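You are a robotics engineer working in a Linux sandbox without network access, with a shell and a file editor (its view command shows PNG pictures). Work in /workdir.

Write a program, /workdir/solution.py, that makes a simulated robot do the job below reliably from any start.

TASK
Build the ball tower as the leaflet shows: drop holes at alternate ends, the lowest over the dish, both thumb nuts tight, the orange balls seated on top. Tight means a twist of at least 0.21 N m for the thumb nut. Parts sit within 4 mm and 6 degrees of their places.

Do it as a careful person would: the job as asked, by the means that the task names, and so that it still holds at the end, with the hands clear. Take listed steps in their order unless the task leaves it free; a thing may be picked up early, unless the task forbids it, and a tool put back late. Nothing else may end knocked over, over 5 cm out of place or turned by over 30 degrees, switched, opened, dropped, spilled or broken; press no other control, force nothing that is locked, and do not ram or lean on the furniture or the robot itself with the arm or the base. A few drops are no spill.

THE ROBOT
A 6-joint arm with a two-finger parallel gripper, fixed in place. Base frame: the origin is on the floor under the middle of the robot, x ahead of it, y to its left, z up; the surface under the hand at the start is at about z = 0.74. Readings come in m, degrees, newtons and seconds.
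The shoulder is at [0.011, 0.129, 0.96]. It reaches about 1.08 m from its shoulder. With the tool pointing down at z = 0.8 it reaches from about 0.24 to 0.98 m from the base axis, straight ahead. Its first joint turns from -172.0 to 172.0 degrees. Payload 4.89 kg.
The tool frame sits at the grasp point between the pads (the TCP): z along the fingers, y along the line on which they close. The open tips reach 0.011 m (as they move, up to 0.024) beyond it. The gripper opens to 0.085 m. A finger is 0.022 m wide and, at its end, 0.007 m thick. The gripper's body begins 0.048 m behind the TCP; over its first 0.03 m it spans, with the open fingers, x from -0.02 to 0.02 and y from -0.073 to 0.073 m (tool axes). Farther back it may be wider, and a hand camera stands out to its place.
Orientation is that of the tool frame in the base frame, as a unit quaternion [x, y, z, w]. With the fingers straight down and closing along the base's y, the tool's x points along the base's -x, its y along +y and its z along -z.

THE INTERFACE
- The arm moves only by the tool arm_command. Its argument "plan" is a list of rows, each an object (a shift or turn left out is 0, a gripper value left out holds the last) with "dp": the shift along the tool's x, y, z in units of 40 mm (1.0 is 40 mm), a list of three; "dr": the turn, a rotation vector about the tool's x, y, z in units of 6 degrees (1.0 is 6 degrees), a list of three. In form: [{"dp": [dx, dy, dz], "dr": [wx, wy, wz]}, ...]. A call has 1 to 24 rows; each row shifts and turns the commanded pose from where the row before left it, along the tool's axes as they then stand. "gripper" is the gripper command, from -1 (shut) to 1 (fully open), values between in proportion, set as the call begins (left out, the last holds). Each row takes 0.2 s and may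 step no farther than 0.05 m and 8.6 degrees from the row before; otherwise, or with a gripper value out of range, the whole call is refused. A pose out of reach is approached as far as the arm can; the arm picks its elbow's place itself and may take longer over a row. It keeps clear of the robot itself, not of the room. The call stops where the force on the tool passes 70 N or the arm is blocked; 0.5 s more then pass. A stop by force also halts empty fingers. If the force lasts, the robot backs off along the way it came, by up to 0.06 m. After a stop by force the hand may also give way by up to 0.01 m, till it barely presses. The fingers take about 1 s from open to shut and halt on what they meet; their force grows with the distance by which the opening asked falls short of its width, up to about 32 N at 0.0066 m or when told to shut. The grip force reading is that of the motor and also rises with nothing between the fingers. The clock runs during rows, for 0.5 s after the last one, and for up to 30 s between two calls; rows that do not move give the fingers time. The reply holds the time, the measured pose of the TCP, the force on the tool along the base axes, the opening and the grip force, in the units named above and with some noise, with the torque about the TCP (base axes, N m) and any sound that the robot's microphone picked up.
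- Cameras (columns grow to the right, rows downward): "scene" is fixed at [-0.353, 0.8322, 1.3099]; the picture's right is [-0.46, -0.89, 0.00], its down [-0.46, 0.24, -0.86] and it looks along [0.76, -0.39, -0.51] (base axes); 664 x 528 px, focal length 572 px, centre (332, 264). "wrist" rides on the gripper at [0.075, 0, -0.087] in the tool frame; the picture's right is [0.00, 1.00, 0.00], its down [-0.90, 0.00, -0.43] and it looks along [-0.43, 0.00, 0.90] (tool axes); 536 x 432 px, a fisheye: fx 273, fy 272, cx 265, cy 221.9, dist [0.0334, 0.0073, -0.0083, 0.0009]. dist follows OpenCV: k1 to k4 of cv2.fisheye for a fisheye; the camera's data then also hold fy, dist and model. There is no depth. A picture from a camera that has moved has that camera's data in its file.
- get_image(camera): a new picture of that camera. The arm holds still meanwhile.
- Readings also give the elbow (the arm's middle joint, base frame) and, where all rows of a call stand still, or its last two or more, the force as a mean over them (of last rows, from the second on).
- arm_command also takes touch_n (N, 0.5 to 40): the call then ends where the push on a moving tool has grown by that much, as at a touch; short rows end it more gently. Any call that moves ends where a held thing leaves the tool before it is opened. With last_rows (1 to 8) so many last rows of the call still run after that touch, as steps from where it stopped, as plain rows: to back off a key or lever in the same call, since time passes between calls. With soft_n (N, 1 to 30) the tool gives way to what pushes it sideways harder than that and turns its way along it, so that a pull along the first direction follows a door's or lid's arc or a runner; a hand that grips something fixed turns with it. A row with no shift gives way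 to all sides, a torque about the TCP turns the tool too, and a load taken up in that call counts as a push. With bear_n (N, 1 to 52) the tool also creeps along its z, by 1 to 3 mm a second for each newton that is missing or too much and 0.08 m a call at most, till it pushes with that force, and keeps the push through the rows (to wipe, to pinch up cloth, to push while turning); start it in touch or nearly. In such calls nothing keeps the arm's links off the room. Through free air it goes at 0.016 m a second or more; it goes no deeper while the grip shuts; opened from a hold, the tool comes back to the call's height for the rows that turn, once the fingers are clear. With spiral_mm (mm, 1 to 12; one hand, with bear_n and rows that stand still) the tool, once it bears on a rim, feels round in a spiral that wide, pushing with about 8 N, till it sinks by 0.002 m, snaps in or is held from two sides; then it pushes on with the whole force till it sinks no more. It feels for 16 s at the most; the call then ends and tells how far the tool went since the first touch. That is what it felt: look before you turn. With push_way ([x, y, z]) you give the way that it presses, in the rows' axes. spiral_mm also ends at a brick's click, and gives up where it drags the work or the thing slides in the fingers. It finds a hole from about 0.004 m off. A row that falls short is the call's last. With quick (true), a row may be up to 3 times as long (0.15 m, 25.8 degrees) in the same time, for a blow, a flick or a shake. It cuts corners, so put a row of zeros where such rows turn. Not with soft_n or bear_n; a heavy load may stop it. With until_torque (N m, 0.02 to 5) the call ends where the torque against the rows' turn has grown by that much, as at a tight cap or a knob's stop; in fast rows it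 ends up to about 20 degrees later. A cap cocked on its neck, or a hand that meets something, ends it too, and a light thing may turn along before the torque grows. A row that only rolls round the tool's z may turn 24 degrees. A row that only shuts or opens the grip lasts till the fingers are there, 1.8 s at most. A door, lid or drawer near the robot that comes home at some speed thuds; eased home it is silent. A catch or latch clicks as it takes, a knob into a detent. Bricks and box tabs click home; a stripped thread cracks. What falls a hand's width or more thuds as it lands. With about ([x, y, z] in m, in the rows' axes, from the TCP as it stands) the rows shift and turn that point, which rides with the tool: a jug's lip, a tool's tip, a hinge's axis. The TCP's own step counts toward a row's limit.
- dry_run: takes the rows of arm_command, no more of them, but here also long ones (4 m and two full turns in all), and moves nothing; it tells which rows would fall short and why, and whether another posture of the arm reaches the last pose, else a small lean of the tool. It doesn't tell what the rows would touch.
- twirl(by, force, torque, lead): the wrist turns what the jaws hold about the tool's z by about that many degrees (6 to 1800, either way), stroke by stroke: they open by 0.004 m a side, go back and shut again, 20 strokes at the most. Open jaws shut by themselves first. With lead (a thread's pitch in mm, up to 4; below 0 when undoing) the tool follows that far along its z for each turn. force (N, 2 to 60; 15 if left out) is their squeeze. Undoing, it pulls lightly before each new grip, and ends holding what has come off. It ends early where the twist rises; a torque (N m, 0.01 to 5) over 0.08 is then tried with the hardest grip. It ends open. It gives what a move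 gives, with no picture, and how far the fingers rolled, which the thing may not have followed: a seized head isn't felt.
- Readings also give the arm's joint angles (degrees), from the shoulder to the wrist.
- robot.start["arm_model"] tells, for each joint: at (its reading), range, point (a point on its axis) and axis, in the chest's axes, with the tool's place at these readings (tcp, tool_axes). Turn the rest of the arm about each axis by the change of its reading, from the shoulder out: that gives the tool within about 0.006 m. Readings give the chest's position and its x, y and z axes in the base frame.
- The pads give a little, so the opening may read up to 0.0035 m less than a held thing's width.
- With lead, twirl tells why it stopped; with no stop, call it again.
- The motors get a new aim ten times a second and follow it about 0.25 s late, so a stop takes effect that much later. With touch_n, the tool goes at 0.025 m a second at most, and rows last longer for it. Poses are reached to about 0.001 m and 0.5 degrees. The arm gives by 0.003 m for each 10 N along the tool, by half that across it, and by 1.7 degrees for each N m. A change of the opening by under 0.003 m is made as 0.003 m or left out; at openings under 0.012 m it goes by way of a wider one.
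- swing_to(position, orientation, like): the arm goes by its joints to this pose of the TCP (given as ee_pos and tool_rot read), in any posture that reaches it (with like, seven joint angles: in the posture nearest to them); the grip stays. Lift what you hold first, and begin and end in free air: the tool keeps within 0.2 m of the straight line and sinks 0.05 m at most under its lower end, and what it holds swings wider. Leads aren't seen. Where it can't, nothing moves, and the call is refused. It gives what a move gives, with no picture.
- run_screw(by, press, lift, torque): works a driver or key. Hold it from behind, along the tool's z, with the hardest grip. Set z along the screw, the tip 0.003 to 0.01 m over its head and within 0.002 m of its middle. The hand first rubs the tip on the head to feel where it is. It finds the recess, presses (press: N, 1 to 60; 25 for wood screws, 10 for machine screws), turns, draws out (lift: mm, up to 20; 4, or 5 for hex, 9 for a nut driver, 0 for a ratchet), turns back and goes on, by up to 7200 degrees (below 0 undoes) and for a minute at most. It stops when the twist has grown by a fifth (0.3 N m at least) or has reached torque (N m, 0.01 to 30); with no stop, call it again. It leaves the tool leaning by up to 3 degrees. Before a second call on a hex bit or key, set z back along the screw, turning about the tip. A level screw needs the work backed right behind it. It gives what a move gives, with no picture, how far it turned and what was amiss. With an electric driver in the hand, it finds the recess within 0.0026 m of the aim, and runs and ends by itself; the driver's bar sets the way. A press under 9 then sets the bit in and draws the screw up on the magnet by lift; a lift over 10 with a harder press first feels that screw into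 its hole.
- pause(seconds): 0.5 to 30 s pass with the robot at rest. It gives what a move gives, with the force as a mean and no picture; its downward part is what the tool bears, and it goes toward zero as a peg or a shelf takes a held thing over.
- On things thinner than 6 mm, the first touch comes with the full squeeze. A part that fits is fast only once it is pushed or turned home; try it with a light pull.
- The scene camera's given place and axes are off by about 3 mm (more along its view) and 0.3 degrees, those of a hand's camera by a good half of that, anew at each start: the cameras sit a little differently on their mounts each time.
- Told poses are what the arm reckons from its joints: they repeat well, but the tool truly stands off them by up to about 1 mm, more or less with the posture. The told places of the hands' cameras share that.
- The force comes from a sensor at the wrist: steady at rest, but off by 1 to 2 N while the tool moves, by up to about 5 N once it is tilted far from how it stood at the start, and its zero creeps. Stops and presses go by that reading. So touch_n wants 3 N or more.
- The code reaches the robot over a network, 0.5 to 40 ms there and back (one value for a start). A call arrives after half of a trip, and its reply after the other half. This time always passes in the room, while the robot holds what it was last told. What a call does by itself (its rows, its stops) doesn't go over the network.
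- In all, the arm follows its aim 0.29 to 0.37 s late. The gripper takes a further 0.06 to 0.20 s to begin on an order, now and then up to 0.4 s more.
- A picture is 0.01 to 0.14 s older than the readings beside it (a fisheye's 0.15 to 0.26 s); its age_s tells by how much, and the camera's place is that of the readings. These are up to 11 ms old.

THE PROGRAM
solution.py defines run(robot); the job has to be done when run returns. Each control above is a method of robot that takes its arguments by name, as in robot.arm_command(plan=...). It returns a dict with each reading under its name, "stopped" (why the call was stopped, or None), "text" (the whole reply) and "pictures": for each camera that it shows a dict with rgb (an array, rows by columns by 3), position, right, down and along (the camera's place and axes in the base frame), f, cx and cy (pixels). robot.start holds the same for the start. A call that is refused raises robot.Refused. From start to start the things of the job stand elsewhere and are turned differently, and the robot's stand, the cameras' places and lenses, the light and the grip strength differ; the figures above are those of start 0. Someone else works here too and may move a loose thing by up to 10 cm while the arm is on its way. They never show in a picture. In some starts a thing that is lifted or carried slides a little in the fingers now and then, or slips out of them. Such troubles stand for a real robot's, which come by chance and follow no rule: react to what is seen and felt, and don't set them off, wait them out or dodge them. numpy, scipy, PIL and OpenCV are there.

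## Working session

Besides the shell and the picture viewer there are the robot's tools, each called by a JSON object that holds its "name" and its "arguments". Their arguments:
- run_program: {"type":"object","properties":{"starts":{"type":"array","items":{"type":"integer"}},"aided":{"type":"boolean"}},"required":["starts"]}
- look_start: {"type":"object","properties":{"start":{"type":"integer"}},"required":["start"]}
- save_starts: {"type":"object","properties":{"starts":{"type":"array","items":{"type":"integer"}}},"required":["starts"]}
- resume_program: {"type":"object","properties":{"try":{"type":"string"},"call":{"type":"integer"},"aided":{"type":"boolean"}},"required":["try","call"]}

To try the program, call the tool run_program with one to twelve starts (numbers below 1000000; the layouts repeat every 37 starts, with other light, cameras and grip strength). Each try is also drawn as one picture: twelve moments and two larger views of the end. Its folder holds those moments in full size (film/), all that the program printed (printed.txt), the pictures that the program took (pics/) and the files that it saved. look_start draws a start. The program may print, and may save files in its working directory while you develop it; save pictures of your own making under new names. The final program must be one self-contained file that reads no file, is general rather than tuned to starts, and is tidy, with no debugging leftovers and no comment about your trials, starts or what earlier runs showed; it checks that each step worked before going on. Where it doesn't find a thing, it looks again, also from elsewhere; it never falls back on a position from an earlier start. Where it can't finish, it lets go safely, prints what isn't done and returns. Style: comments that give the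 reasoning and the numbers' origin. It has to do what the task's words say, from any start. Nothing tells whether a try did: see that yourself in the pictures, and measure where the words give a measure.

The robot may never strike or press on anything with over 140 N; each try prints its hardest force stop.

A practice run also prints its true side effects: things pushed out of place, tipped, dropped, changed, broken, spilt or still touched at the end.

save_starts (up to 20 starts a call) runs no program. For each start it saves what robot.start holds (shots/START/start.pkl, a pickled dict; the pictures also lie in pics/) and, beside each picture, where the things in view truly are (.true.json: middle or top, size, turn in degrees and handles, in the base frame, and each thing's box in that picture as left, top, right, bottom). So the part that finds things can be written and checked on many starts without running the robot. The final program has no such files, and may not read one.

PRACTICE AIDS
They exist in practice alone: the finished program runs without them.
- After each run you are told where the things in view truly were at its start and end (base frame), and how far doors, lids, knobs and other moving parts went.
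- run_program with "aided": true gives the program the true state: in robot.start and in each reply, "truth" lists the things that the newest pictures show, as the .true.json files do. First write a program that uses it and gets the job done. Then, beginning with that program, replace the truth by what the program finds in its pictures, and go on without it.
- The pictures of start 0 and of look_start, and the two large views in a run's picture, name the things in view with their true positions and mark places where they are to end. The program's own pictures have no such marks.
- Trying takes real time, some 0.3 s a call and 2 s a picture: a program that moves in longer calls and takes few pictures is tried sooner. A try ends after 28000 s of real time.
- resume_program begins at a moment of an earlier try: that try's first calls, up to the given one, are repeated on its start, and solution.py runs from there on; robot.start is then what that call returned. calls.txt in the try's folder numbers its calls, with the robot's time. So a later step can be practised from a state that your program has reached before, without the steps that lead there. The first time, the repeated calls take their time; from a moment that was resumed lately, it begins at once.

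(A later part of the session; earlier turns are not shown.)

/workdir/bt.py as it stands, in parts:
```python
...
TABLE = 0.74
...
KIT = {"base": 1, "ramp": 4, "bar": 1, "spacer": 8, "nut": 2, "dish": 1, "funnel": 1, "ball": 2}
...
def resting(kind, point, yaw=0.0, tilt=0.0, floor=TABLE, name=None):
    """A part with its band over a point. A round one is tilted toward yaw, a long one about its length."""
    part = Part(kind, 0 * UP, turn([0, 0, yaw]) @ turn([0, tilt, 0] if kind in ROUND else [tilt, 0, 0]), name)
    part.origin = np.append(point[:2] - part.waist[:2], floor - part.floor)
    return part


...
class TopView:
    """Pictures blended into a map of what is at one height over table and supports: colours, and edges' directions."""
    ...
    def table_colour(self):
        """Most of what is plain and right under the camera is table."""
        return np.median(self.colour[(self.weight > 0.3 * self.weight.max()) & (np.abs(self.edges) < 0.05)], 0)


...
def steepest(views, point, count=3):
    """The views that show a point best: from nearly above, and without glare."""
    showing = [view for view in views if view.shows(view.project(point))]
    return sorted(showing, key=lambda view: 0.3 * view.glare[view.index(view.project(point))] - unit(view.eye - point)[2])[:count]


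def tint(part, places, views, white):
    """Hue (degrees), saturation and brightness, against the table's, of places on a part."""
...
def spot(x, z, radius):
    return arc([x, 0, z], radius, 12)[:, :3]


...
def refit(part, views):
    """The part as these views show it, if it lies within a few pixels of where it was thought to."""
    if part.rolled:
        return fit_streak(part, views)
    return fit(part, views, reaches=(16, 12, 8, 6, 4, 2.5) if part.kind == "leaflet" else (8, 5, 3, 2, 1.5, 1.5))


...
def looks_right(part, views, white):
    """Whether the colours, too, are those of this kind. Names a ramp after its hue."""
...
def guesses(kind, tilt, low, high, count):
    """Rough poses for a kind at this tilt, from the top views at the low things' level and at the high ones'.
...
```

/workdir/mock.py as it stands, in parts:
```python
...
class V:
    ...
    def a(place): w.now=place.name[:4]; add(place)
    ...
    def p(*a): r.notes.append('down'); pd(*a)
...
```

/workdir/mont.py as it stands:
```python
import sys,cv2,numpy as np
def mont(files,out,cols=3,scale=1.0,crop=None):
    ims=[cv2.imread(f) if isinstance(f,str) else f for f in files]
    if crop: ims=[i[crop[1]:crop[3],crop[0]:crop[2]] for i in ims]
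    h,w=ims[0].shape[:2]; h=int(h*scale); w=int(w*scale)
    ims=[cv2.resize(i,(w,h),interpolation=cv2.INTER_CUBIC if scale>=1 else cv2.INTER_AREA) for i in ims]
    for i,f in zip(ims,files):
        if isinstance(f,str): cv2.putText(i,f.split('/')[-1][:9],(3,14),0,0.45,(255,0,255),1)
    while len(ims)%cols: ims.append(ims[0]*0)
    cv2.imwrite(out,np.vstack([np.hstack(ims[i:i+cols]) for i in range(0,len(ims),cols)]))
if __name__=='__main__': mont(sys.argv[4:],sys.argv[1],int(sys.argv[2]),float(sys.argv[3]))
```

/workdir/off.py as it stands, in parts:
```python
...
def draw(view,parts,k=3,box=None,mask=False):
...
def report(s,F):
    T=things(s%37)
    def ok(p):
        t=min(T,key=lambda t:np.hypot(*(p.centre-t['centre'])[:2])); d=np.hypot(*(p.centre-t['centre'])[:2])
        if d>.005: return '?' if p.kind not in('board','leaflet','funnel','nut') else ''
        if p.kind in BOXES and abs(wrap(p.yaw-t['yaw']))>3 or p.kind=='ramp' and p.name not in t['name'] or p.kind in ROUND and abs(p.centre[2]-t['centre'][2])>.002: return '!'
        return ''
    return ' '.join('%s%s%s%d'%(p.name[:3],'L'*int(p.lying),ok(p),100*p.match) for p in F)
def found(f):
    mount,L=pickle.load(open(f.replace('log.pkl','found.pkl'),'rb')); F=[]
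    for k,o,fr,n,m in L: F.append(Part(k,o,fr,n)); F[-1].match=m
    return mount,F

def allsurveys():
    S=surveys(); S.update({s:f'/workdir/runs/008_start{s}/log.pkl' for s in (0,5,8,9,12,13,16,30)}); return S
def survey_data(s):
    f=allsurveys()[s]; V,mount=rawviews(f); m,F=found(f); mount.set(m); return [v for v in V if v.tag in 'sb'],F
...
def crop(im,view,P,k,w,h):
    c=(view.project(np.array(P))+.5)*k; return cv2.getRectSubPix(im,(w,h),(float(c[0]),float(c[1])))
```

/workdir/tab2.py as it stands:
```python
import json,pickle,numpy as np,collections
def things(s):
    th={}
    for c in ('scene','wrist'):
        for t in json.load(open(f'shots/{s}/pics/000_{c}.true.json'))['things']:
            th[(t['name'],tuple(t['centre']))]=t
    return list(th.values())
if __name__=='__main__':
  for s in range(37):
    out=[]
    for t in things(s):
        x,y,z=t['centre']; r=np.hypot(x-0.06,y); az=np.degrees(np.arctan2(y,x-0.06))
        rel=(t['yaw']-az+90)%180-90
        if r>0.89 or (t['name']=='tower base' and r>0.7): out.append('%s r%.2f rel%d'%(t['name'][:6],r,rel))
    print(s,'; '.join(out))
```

```bash
cd /workdir && python3 - <<'EOF'
from off import *
from collections import Counter
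for s in [84,51,54,55,56,62,63,64,65,66,68,69,70,71,72,73]:
    m,F=found(allsurveys()[s]); c=Counter(p.kind for p in F); print(s,s%37,{k:c[k] for k in [*KIT,'board','leaflet'] if c[k]!=KIT.get(k,0)},[x for x in report(s,F).split() if '?' in x or '!' in x or 'L' in x])
EOF
(timeout 500 python3 mock.py 84 51 54 55 56 62 63 64 2>&1 | cut -c1-330 & timeout 500 python3 mock.py 65 66 68 69 70 71 72 73 2>&1 | cut -c1-330; wait)
```

```text
84 10 {'board': 1, 'leaflet': 2} ['bal?89']
51 14 {'spacer': 7, 'board': 1, 'leaflet': 1} ['bal?89']
54 17 {'board': 1, 'leaflet': 2} ['bal?89']
55 18 {'board': 1, 'leaflet': 2} ['bal?85']
56 19 {'board': 1, 'leaflet': 1} ['bal?88']
62 25 {'board': 1, 'leaflet': 1} ['bal?86']
63 26 {'board': 1, 'leaflet': 2} ['bal?86', 'spaL97']
64 27 {'board': 1, 'leaflet': 2} ['bal?82']
65 28 {'board': 1, 'leaflet': 2} ['bal?88', 'spaL100']
66 29 {'board': 1, 'leaflet': 2} ['bal?91']
68 31 {'board': 1, 'leaflet': 2} ['bal?89']
69 32 {'board': 1, 'leaflet': 1} ['bal?89']
70 33 {'board': 1, 'leaflet': 1} ['bal?89']
71 34 {'board': 1, 'leaflet': 1} ['bal?82']
72 35 {'board': 1, 'leaflet': 1} ['bal?91']
73 36 {'board': 1, 'leaflet': 2} ['bal?90']
84 L10 ok 1063s cpu11 low 18 mean 228 rest 144 max 268 bar(0,9W) down
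Traceback (most recent call last):
  File "/workdir/mock.py", line 57, in <module>
    for s in (map(int,sys.argv[1:]) if sys.argv[1:] else sorted(allsurveys(),key=lambda s:s%37)): play(s)
                                                                                                  ~~~~^^^
  File "/workdir/mock.py", line 51, in play
    try: w.build(); res='ok'
         ~~~~~~~^^
  File "/workdir/bt.py", line 2073, in build
    self.build_in(place)
    ~~~~~~~~~~~~~^^^^^^^
  File "/workdir/bt.py", line 2058, in build_in
    self.add(place)
    ~~~~~~~~^^^^^^^
  File "/workdir/mock.py", line 47, in a
    def a(place): w.now=place.name[:4]; add(place)
                                        ~~~^^^^^^^
  File "/workdir/bt.py", line 1979, in add
    {"spacer": self.add_threaded, "ramp": self.add_threaded, "bar": self.add_threaded,
    ~~~~~~~~~~~~~~~~~~~~~~~~~~~~~~~~~~~~~~~~~~~~~~~~~~~~~~~~~~~~~~~~~~~~~~~~~~~~~~~~~~
  File "/workdir/bt.py", line 1900, in add_threaded
    self.thread(self.fetch(place, rise))
                ~~~~~~~~~~^^^^^^^^^^^^^
  File "/workdir/bt.py", line 1768, in fetch
    parts = sorted(self.loose(place.name), key=lambda part: (part.lying, self.kin.polar(part.origin)[0]))
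                   ~~~~~~~~~~^^^^^^^^^^^^
  File "/workdir/bt.py", line 1582, in loose
    self.review(self.sweep(rings))
    ~~~~~~~~~~~^^^^^^^^^^^^^^^^^^^
  File "/workdir/bt.py", line 1561, in review
    seen_in = [view for view in steepest(past_tower, part.centre) if unit(view.eye - part.centre)[2] > 0.85]
                                ~~~~~~~~^^^^^^^^^^^^^^^^^^^^^^^^^
  File "/workdir/bt.py", line 968, in steepest
    showing = [view for view in views if view.shows(view.project(point))]
                                         ^^^^^^^^^^
AttributeError: 'V' object has no attribute 'shows'
65 L28 ok 1104s cpu15 low 17 mean 216 rest 137 max 266 yell(0,9W) down spacL(52,0) down
66 L29 ok 1064s cpu11 low 21 mean 213 rest 121 max 192 down
68 L31 ok 1028s cpu8 low 14 mean 197 rest 156 max 226 bar(24,0)
69 L32 ok 1047s cpu10 low 17 mean 242 rest 126 max 245 bar(0,15W) down
70 L33 ok 1054s cpu9 low 19 mean 240 rest 128 max 179 bar(24,0) down
71 L34 ok 1111s cpu12 low 15 mean 221 rest 142 max 247 blue(-13,33W) down bar(40,0) down
72 L35 ok 1047s cpu9 low 16 mean 235 rest 132 max 210 down
73 L36 ok 1063s cpu11 low 19 mean 213 rest 124 max 183 bar(-32,0) down
```

```bash
cd /workdir && (timeout 500 python3 mock.py 54 55 56 62 63 64 2>&1 | cut -c1-330 & python3 - <<'EOF'
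from off import *
V,F=survey_data(51)
for t in things(14):
    if 'spacer' in t['name']:
        c=np.array(t['centre']); d=min(np.linalg.norm(p.centre-c) for p in F)
        if d>.005:
            print(t); p=resting('spacer',c,floor=c[2]-.012); S=steepest(V,p.centre); q=refit(p,S); print(q.match,q.centre)
            low,high=(TopView(V,TABLE+h) for h in (.012,.025)); print(looks_right(q,S,low.table_colour()),[tint(q,spot(0,q.height,r),S,low.table_colour()) for r in (.001,.0068)])
            G=guesses('spacer',0,low,high,8); print([round(1000*np.linalg.norm(g[0].centre-c)) for g in G])
            mont([crop(draw(v,[],6),v,p.centre,6,400,400) for v in S],'v/a.png',3)
EOF
wait)
```

```text
{'name': 'metal spacer', 'centre': [0.306, 0.551, 0.76], 'size': [0.018, 0.018, 0.024], 'yaw': 11.0, 'tilt': 0, 'foot_top_z': [0.748, 0.772], 'box': [456, 135, 478, 154]}
0.8406522460530309 [0.3  0.55 0.76]
True [array([31.2 ,  0.25,  0.49], dtype=float32), array([31.16,  0.07,  1.21], dtype=float32)]
[202, 113, 348, 159, 202, 138, 270, 513, 532, 308, 132, 126, 55, 460, 612, 148, 227, 640, 439, 683, 174, 502, 471, 326, 495, 300, 607, 302, 646, 361]
54 L17 ok 1066s cpu10 low 20 mean 188 rest 134 max 238 down
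55 L18 ok 1059s cpu11 low 19 mean 220 rest 138 max 207 down
56 L19 ok 1046s cpu10 low 12 mean 145 rest 190 max 314 down
62 L25 ok 1059s cpu11 low 14 mean 206 rest 145 max 233 spac(-32,0) down
63 L26 ok 1102s cpu16 low 22 mean 211 rest 110 max 175 yell(0,15W) down spacL(-38,0) down nut(30,0) down
64 L27 ok 1094s cpu15 low 16 mean 340 rest 129 max 243 yell(-15,9) down bar(13,30) down
```

View /workdir/v/a.png

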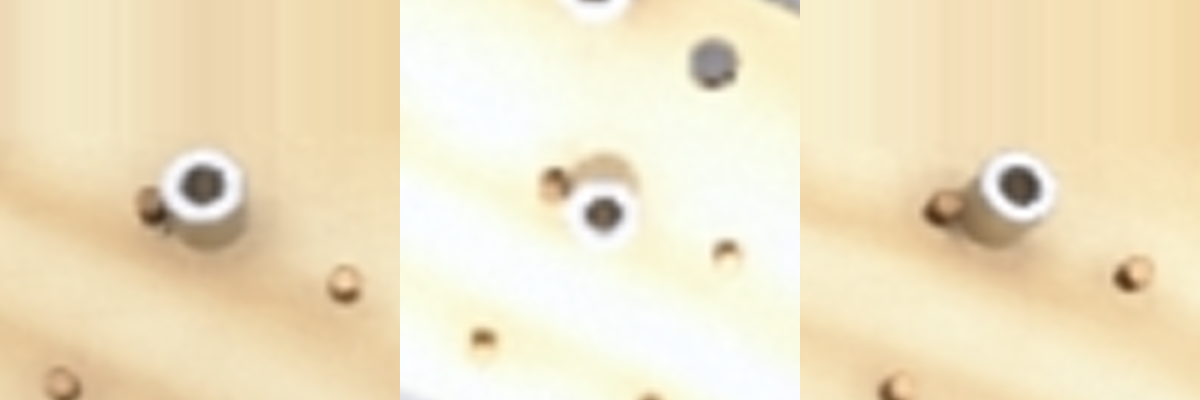

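```bash
cd /workdir && ls && cat build.sh && wc -l src/*.py
```

```text
__pycache__
bt.py
build.sh
cam.py
lg.sh
log.sh
mock.py
mont.py
off.py
pics
plot.py
runs
shots
solution.py
src
src_037
src_038
start0
sub.py
t
tab.py
tab2.py
v
x0.py
#!/bin/bash
# usage: build.sh tail.py  -> solution.py = src/*.py + tail
cd /workdir; cat src/[a-y]_*.py > bt.py; cat bt.py "$@" > solution.py; python3 -m py_compile solution.py
   104 src/a_head.py
   259 src/b_arm.py
   509 src/c_vision.py
   259 src/d_find.py
   242 src/e_bench.py
   341 src/f_work.py
   376 src/g_build.py
    12 src/z_run.py
  2102 total
```

```bash
cd /workdir && cat src/a_head.py src/b_arm.py
```

```text
"""Builds the ball tower of the leaflet with one arm and its wrist camera."""
import copy
import itertools

import cv2
import numpy as np
from scipy import ndimage
from scipy.linalg import block_diag
from scipy.spatial.transform import Rotation

# Lengths are in metres and angles in degrees, in the robot's base frame.
# The kit's sizes were measured in rectified close-ups from the wrist camera.
TABLE = 0.74
# Flat-sided things: length, width and height. The leaflet's are those of its sloping face.
BOXES = {"base": (0.249, 0.079, 0.022), "ramp": (0.240, 0.034, 0.015), "bar": (0.240, 0.036, 0.028),
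         "board": (0.190, 0.134, 0.008), "leaflet": (0.420, 0.300, 0.006)}
# Round things: radius and height.
ROUND = {"spacer": (0.009, 0.024), "nut": (0.014, 0.014), "dish": (0.0235, 0.016),
         "funnel": (0.026, 0.028), "ball": (0.0095, 0.019)}
# Half cross-sections: corners (distance from the middle, height), in mm, up the outside and down the inside.
PROFILES = {kind: np.array(corners) / 1000 for kind, corners in {
    "spacer": [(4.4, 0), (9, 0), (9, 24), (4.4, 24)],
    "nut": [(4.4, 0), (7.4, 0), (7.4, 6), (14, 6), (14, 14), (4.4, 14)],
    "dish": [(0, 0), (23.5, 0), (23.5, 16), (21, 16), (21, 2.5), (0, 2.5)],
    "funnel": [(10.4, 0), (13.7, 0), (13.7, 8), (18, 8), (26, 16.5), (26, 28), (23.4, 28), (23.4, 17.5), (10.4, 9)],
    "ball": [(0, 0), (9.5, 9.5), (0, 19)],
    "ramp": [(17, 0), (17, 15)], "bar": [(9, 0), (18, 20), (18, 28)],
    "base": [(39.5, 0), (39.5, 22)], "board": [(67, 0), (67, 8)]}.items()}
# The tilts at which these cross-sections can come to rest after a fall.
TILTS = {"spacer": (0, 90), "nut": (0, 42, 90, 180), "dish": (0, 90, 180), "funnel": (0, 53, 90, 180), "ball": (0,),
         "ramp": (0, 90, -90, 180), "bar": (0, 66, -66, 90, -90, 180)}
ROD_X, ROD_RADIUS, ROD_TOP = 0.108, 0.004, TABLE + 0.223
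PITCH = 1.25                        # of an M8 thread, in mm
THREAD_START = ROD_TOP - 0.011      # a nut slides on till its underside is here
THREAD_END = ROD_TOP - 0.0175       # here the rods grow thicker by a small step
DROP_X = 0.068                      # of the ring on the base, and of a ramp's drop hole
FUNNEL_X, SEATS_X = 0.050, (-0.022, -0.062)
BAR_PLATE, LEAFLET_SLOPE = 0.008, 60.0
# The ramps from the bottom up, as in the leaflet, with their hues.
RAMPS = {"red": 2, "yellow": 46, "green": 130, "blue": 218}

KIT = {"base": 1, "ramp": 4, "bar": 1, "spacer": 8, "nut": 2, "dish": 1, "funnel": 1, "ball": 2}
OPEN = 0.085                        # the fingers' widest opening
TRAVEL = 1.06                       # TCP height at which a held part clears rods and leaflet
HOVER = 0.06                        # height from which the hand looks at a part before it takes it
# Arcs to take pictures from (radius, azimuths); the second set is for another look.
SWEEPS = [[(0.55, range(-48, 43, 18)), (0.8, range(39, -40, -13))],
          [(0.4, range(-60, 61, 20)), (0.64, range(54, -55, -12)), (0.82, range(-45, 46, 10))]]
# Where else to feel for a rod, toward the camera's side and along the closing line. Its chamfer takes
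# up about 1.3 mm, and wriggling 1 mm more. One picture tells least about the first of these two ways.
SEARCH = np.array([(0, 0), (0, 0), (1, 0), (-1, 0), (2, 0), (-2, 0), (0, 1), (0, -1)]) * 0.0016

UP = np.array([0.0, 0.0, 1.0])


class Failed(Exception):
    """The job cannot go on; the text says why."""


class Mishap(Failed):
    """Something went wrong that a fresh look and another go may mend."""


def turn(vector):
    """Rotation matrix of a rotation vector in degrees."""
    return Rotation.from_rotvec(vector, degrees=True).as_matrix()


def turn_between(a, b):
    """Rotation vector, in degrees and in a's axes, that takes frame a to frame b."""
    return Rotation.from_matrix(a.T @ b).as_rotvec(degrees=True)


def heading(angle):
    a = np.radians(angle)
    return np.stack([np.cos(a), np.sin(a), 0 * a], -1)


def bearing(vector):
    return np.degrees(np.arctan2(vector[1], vector[0]))


def wrap(angle):
    return (angle + 180) % 360 - 180


def unit(vector):
    return vector / np.maximum(np.linalg.norm(vector, axis=-1, keepdims=True), 1e-12)


def hand_frame(azimuth, lean=0.0, side=0.0):
    """Tool axes with the fingers down and the camera's side toward azimuth.

    side tips the closing line out of the level. A positive lean then tips the hand's
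    body about that line, toward the camera's side.
    """
    x = heading(azimuth)
    return np.column_stack([x, np.cross(-UP, x), -UP]) @ turn([side, 0, 0]) @ turn([0, -lean, 0])


def way_up(frames):
    """The steepest way up between the pads. Along it, open fingers pass a thing without touching it."""
    closing = frames[..., 1]
    return unit(UP - closing[..., 2:] * closing)


# --------------------------------------------------------------------------------------
# The arm: kinematics, its bulk, and ways through free air
# --------------------------------------------------------------------------------------

class Kinematics:
    """Closed-form model of the six joints, in the posture that the arm starts in."""

    def __init__(self, start):
        model = start["arm_model"]
        points = np.array(model["point"]) + start["chest position"]
        tcp = np.array(model["tcp"]) + start["chest position"]
        across = np.array(model["axis"][1])
        tool_z = np.array(model["tool_axes"][2])
        self.origin = points[0]
        # Shoulder, elbow and wrist lie in parallel planes, each offset along "across".
        self.offsets = (points[[1, 3, 5]] - self.origin) @ across
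        flat = points - np.outer((points - self.origin) @ across, across)
        self.upper = np.linalg.norm(flat[3] - flat[1])
        self.fore = np.linalg.norm(flat[4] - flat[3])
        self.hand = (tcp - points[5]) @ tool_z
        self.link = np.linalg.norm(tcp - self.hand * tool_z - points[5])
        self.limits = np.array(model["range"])[[0, 1, 3, 4, 5, 6]]
        # Keep off the joints' stops, and off the stretched elbow where the arm tracks badly.
        self.limits += [3, -3]
        self.limits[2, 0] = 8

    def polar(self, point):
        """Distance and bearing of a point from the first joint's axis."""
        offset = np.asarray(point)[:2] - self.origin[:2]
        return np.hypot(*offset), bearing(offset)

    def at(self, radius, azimuth, height):
        return np.append(self.origin[:2], height) + radius * heading(azimuth)

    def joints(self, points, frames):
        """Joint angles for tool poses (n x 3, n x 3 x 3); rows of NaN where out of reach."""
        points, frames = np.reshape(points, (-1, 3)), np.reshape(frames, (-1, 3, 3))
        x, z = frames[:, :, 0], frames[:, :, 2]
        wrist = points - self.hand * z - self.origin
        with np.errstate(invalid="ignore"):
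            yaw = np.arctan2(wrist[:, 1], wrist[:, 0]) - np.arcsin(self.offsets[2] / np.hypot(*wrist.T[:2]))
            radial, across = heading(np.degrees(yaw)), heading(np.degrees(yaw) + 90)
            link = unit(np.cross(z, across))
            end = wrist - self.link * link
            out, up = np.sum(end * radial, 1), end[:, 2]
            elbow = np.arccos((out ** 2 + up ** 2 - self.upper ** 2 - self.fore ** 2) / (2 * self.upper * self.fore))
            shoulder = np.arctan2(out, up) - np.arctan2(self.fore * np.sin(elbow), self.upper + self.fore * np.cos(elbow))
            pitch = shoulder + elbow + np.arctan2(link[:, 2], np.sum(link * radial, 1))
            roll = np.arctan2(np.sum(np.cross(-link, x) * z, 1), -np.sum(link * x, 1))
            q = np.degrees(np.column_stack([yaw, shoulder, elbow, pitch, np.arccos(np.sum(z * across, 1)), roll]))
            q[~np.all((q >= self.limits[:, 0]) & (q <= self.limits[:, 1]), 1)] = np.nan
        return q

    def chain(self, q):
        """Shoulder, elbow and forearm's end (in the first joint's plane), across, link, TCP, frame."""
        q = np.reshape(q, (-1, 6))
        radial, across = heading(q[:, 0]), heading(q[:, 0] + 90)
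        a = np.radians(q)[:, :, None]

        def along(angle):
            return np.sin(angle) * radial + np.cos(angle) * UP

        elbow = self.origin + self.upper * along(a[:, 1])
        end = elbow + self.fore * along(a[:, 1] + a[:, 2])
        link = along(a[:, 1] + a[:, 2] - a[:, 3] + np.pi / 2)
        z = np.cos(a[:, 4]) * across + np.sin(a[:, 4]) * np.cross(across, link)
        x = -np.cos(a[:, 5]) * link - np.sin(a[:, 5]) * np.cross(z, link)
        tcp = end + self.offsets[2] * across + self.link * link + self.hand * z
        return elbow, end, across, link, tcp, np.stack([x, np.cross(z, x), z], -1)

    def pose(self, q):
        return self.chain(q)[-2:]

    def links(self, q):
        """Centres (n x m x 3) and radii of balls that cover the arm down to the flange."""
        elbow, end, across, link, _, _ = self.chain(q)
        shoulder_off, elbow_off, wrist_off = self.offsets
        balls = [(self.origin + t * (elbow - self.origin) + shoulder_off * across, 0.062) for t in np.linspace(0.5, 1, 6)]
        balls += [(elbow + off * across, 0.066) for off in np.linspace(elbow_off, shoulder_off + 0.03, 4)]
        balls += [(elbow + t * (end - elbow) + elbow_off * across, 0.062) for t in np.linspace(0.1, 1, 10)]
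        balls += [(end + off * across, 0.06) for off in (-0.03, 0.04)]
        balls += [(end + off * across, 0.05) for off in (0.085, wrist_off)]
        balls += [(end + wrist_off * across + t * link, 0.05) for t in (-0.025, 0.05, 0.1, 0.12)]
        return np.stack([centre for centre, _ in balls], 1), np.array([radius for _, radius in balls])


def tip_reach(gap):
    """How far the finger tips stand beyond the TCP: they swing on links 57 mm long."""
    return 0.024 - 0.057 + np.sqrt(0.057 ** 2 - (gap / 2 - 0.005) ** 2)


def hand_balls(gap):
    """Balls (x, y, z, radius in the tool frame) that cover the hand at this opening."""
    tip, half = tip_reach(gap), gap / 2
    finger = [(x, half + 0.0035, tip - 0.004, 0.004) for x in (-0.008, -0.003, 0.003, 0.008)]
    finger += [(x, half + 0.0055, tip - 0.013, 0.006) for x in (-0.006, 0.006)]
    finger += [(x, half + 0.008, tip - 0.025, 0.008) for x in (-0.005, 0.005)]
    finger += [(x, half + 0.014, tip - 0.043, 0.014) for x in (-0.005, 0.005)]
    finger += [(0, half / 2 + 0.035, -0.045, 0.019), (0, 0.052, -0.072, 0.022), (0, 0.02, -0.07, 0.023)]
    body = [(0, 0, z, 0.042) for z in (-0.11, -0.135, -0.16, -0.185, -0.215)] + [(0, 0, -0.242, 0.05)]
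    camera = [(0.082, 0, -0.1, 0.028), (0.052, 0, -0.115, 0.018)]
    # Opposite the camera, a box stands out from the body.
    box = [(-0.044, y, z, 0.016) for y in (-0.009, 0.009) for z in (-0.091, -0.105, -0.119)] + [(-0.036, 0, -0.178, 0.011)]
    return np.array(finger + [(x, -y, z, r) for x, y, z, r in finger] + body + camera + box)


class Solid:
    """An obstacle: a box whose outline in its own x-y plane is widened by a radius."""

    def __init__(self, centre, frame, half, radius=0.0):
        self.centre, self.frame = np.asarray(centre, float), frame
        self.half, self.radius = np.asarray(half, float), radius
        self.top = self.centre[2] + np.abs(frame[2]) @ self.half

    def distance(self, points):
        d = np.abs((points - self.centre) @ self.frame) - self.half
        plan = np.linalg.norm(np.maximum(d[..., :2], 0), axis=-1) + np.minimum(d[..., :2].max(-1), 0) - self.radius
        return np.hypot(np.maximum(plan, 0), np.maximum(d[..., 2], 0)) + np.minimum(np.maximum(plan, d[..., 2]), 0)


def clearance(kin, q, balls, solids):
    """Least distance to the solids, for each row of q, of the hand's balls and of the arm's links."""
    tcp, frames = kin.pose(q)
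    hand = tcp[:, None] + np.einsum("nij,mj->nmi", frames, balls[:, :3])
    arm, radii = kin.links(q)
    # Finger tips work right down at the table, so only the bigger balls keep their distance from it.
    hand_gap = np.min(hand[..., 2] - balls[:, 3] - TABLE + 0.05 * (balls[:, 3] < 0.015), 1)
    arm_gap = (arm[..., 2] - radii - TABLE).min(1)
    for solid in solids:
        near = solid.distance(tcp) < (0.16 if solid.top < TABLE + 0.04 else 0.4)
        hand_gap[near] = np.minimum(hand_gap[near], (solid.distance(hand[near]) - balls[:, 3]).min(1))
        if solid.top > TABLE + 0.04:
            arm_gap = np.minimum(arm_gap, (solid.distance(arm) - radii).min(1))
    return hand_gap, arm_gap


def joint_line(a, b, step=1.0):
    """Joint angles evenly from a to b; the wrist joints sweep less room per degree."""
    count = int(np.max(np.abs(b - a) * [1, 1, 1, 0.5, 0.5, 0.25]) / step) + 2
    return a + np.linspace(0, 1, count)[:, None] * (b - a)


def straight_line(p0, frame0, p1, frame1, step=0.008, turn_step=3.0):
    """Tool poses evenly along a straight line, both ends included."""
    spin = turn_between(frame0, frame1)
    count = int(max(np.linalg.norm(p1 - p0) / step, np.linalg.norm(spin) / turn_step)) + 2
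    t = np.linspace(0, 1, count)[:, None]
    return p0 + t * (p1 - p0), frame0 @ turn(t * spin)


def is_clear(kin, path, balls, solids, ends):
    """Whether a path of joint angles keeps off the solids. It may be a piece of the way between two ends."""
    end_gaps = np.minimum(*clearance(kin, ends, balls, solids))
    away = np.linalg.norm(kin.pose(path)[0][:, None] - kin.pose(ends)[0], axis=2)
    # Moving, the arm lags and strays; near the two ends it is slow and may be as close as there.
    wanted = np.minimum(0.02, np.min(np.minimum(end_gaps, 0.012) - 0.004 + 0.08 * away, 1))
    return np.all(np.minimum(*clearance(kin, path, balls, solids)) > wanted)


def level_paths(kin, p0, frame0, p1, frame1):
    """Joint angles along a straight line on which the hand turns about the upright, one way round or the other."""
    short = wrap(bearing(frame1[:, 1]) - bearing(frame0[:, 1]))
    rest = turn_between(turn(short * UP) @ frame0, frame1)
    for swing in (short, short - np.copysign(360, short)):
        t = np.linspace(0, 1, int(max(np.linalg.norm(p1 - p0) / 0.008, abs(swing) / 3, np.linalg.norm(rest) / 3)) + 2)[:, None]
        path = kin.joints(p0 + t * (p1 - p0), turn(t * swing * UP) @ frame0 @ turn(t * rest))
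        if not np.isnan(path).any() and np.abs(np.diff(path, axis=0)).max() < 12:
            yield path


def route(kin, start, goal, balls, solids):
    """Joint angles to pass through from start to goal, or None. Long ways go over the top of things."""
    ends, frames = kin.pose([start, goal])

    def is_free(a, b):
        return is_clear(kin, joint_line(a, b), balls, solids, np.array([start, goal]))

    if (np.hypot(*(ends[0] - ends[1])[:2]) < 0.05 or ends[:, 2].min() > TRAVEL - 0.06) and is_free(start, goal):
        return [goal]

    def ways_up(q, point, frame):
        radius, azimuth = kin.polar(point)
        upright = hand_frame(bearing(np.cross(frame[:, 1], -UP)))
        for back, rise, aside in itertools.product((0, 0.05, 0.1, 0.18, 0.3), (0, 0.06), (0, 8, -8, 16, -16)):
            for axes in (frame, upright):
                above = kin.joints(kin.at(radius - back, azimuth + aside, TRAVEL + rise), turn([0, 0, aside]) @ axes)[0]
                if not np.isnan(above[0]) and is_free(q, above):
                    yield above

    for count in (1, 12):
        firsts, lasts = (list(itertools.islice(ways_up(*end), count)) for end in zip((start, goal), ends, frames))
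        for first, last in itertools.product(firsts, lasts):
            if is_free(first, last):
                return [first] * int(ends[0, 2] < TRAVEL - 0.06 or not is_free(start, last)) + [last, goal]
            points, axes = kin.pose((first + last) / 2)
            middle = kin.joints(kin.at(0.55, kin.polar(points[0])[1], TRAVEL + 0.08), axes)[0]
            if not np.isnan(middle[0]) and is_free(first, middle) and is_free(middle, last):
                return [first, middle, last, goal]
    return None


class Arm:
    """Moves the tool and keeps the latest readings."""

    def __init__(self, robot):
        self.robot, self.kin = robot, Kinematics(robot.start)
        self.note(robot.start)

    def note(self, reply):
        self.reply = reply
        self.p = np.array(reply["ee_pos"])
        self.frame = Rotation.from_quat(reply["tool_rot"]).as_matrix()
        self.q = np.array(reply["joint angles"])[[0, 1, 3, 4, 5, 6]]
        self.gap, self.stopped = reply["finger_gap"], reply["stopped"]
        self.force = np.array(reply.get("mean force", reply["contact_force"]))
        self.torque = np.array(reply["torque"])
        return reply

    def follow(self, points, frames, still=0, gap=None, **options):
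        """One row to each pose in turn, then rows that stand still. False if a call was stopped."""
        rows, p, frame = [], self.p, self.frame
        for point, goal in zip(points, frames):
            rows.append({"dp": list(frame.T @ (point - p) / 0.04), "dr": list(turn_between(frame, goal) / 6)})
            p, frame = point, goal
        rows += [{"dp": [0, 0, 0]}] * still
        if gap is not None:
            options["gripper"] = float(np.clip(2 * gap / OPEN - 1, -1, 1))
        for chunk in np.array_split(np.arange(len(rows)), (len(rows) + 23) // 24):
            self.note(self.robot.arm_command(plan=[rows[i] for i in chunk], **options))
            if self.stopped:
                return False
        return True

    def line(self, point, frame=None, step=0.03, **options):
        frame = self.frame if frame is None else frame
        points, frames = straight_line(self.p, self.frame, np.asarray(point, float), frame, step, 6.0)
        return self.follow(points[1:], frames[1:], **options)

    def through(self, path, step=0.042, **options):
        """Along a path of joint angles, easing in and out."""
        points, frames = self.kin.pose(path)
        # The model and the arm's own reckoning differ a little; fade that out along the way.
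        points += np.linspace(1, 0, len(path))[:, None] * (self.p - points[0])
        turns = Rotation.from_matrix(frames[:-1].transpose(0, 2, 1) @ frames[1:]).magnitude()
        # Sinking at 0.055 m a second, a hand that met a rod's top would stay under 140 N.
        sinking = -np.diff(points[:, 2]) * (points[1:, 2] < TRAVEL - 0.02)
        cost = np.maximum.reduce([np.linalg.norm(np.diff(points, axis=0), axis=1) / step, np.degrees(turns) / 7.2,
                                  np.abs(np.diff(path, axis=0)).max(1) / 9.0, sinking / 0.011])
        done = np.concatenate([[0], np.cumsum(cost + 1e-9)])
        speeds = np.ones(int(done[-1]) + 2)
        speeds[[0, -1]] = 0.5
        marks = np.cumsum(speeds) / speeds.sum() * done[-1]
        at = [np.column_stack([np.interp(marks, done, column) for column in table.T]) for table in (points, path)]
        return self.follow(at[0], self.kin.pose(at[1])[1], **options)

    def wait(self, rows=3, **options):
        return self.follow([], [], still=rows, **options)
```

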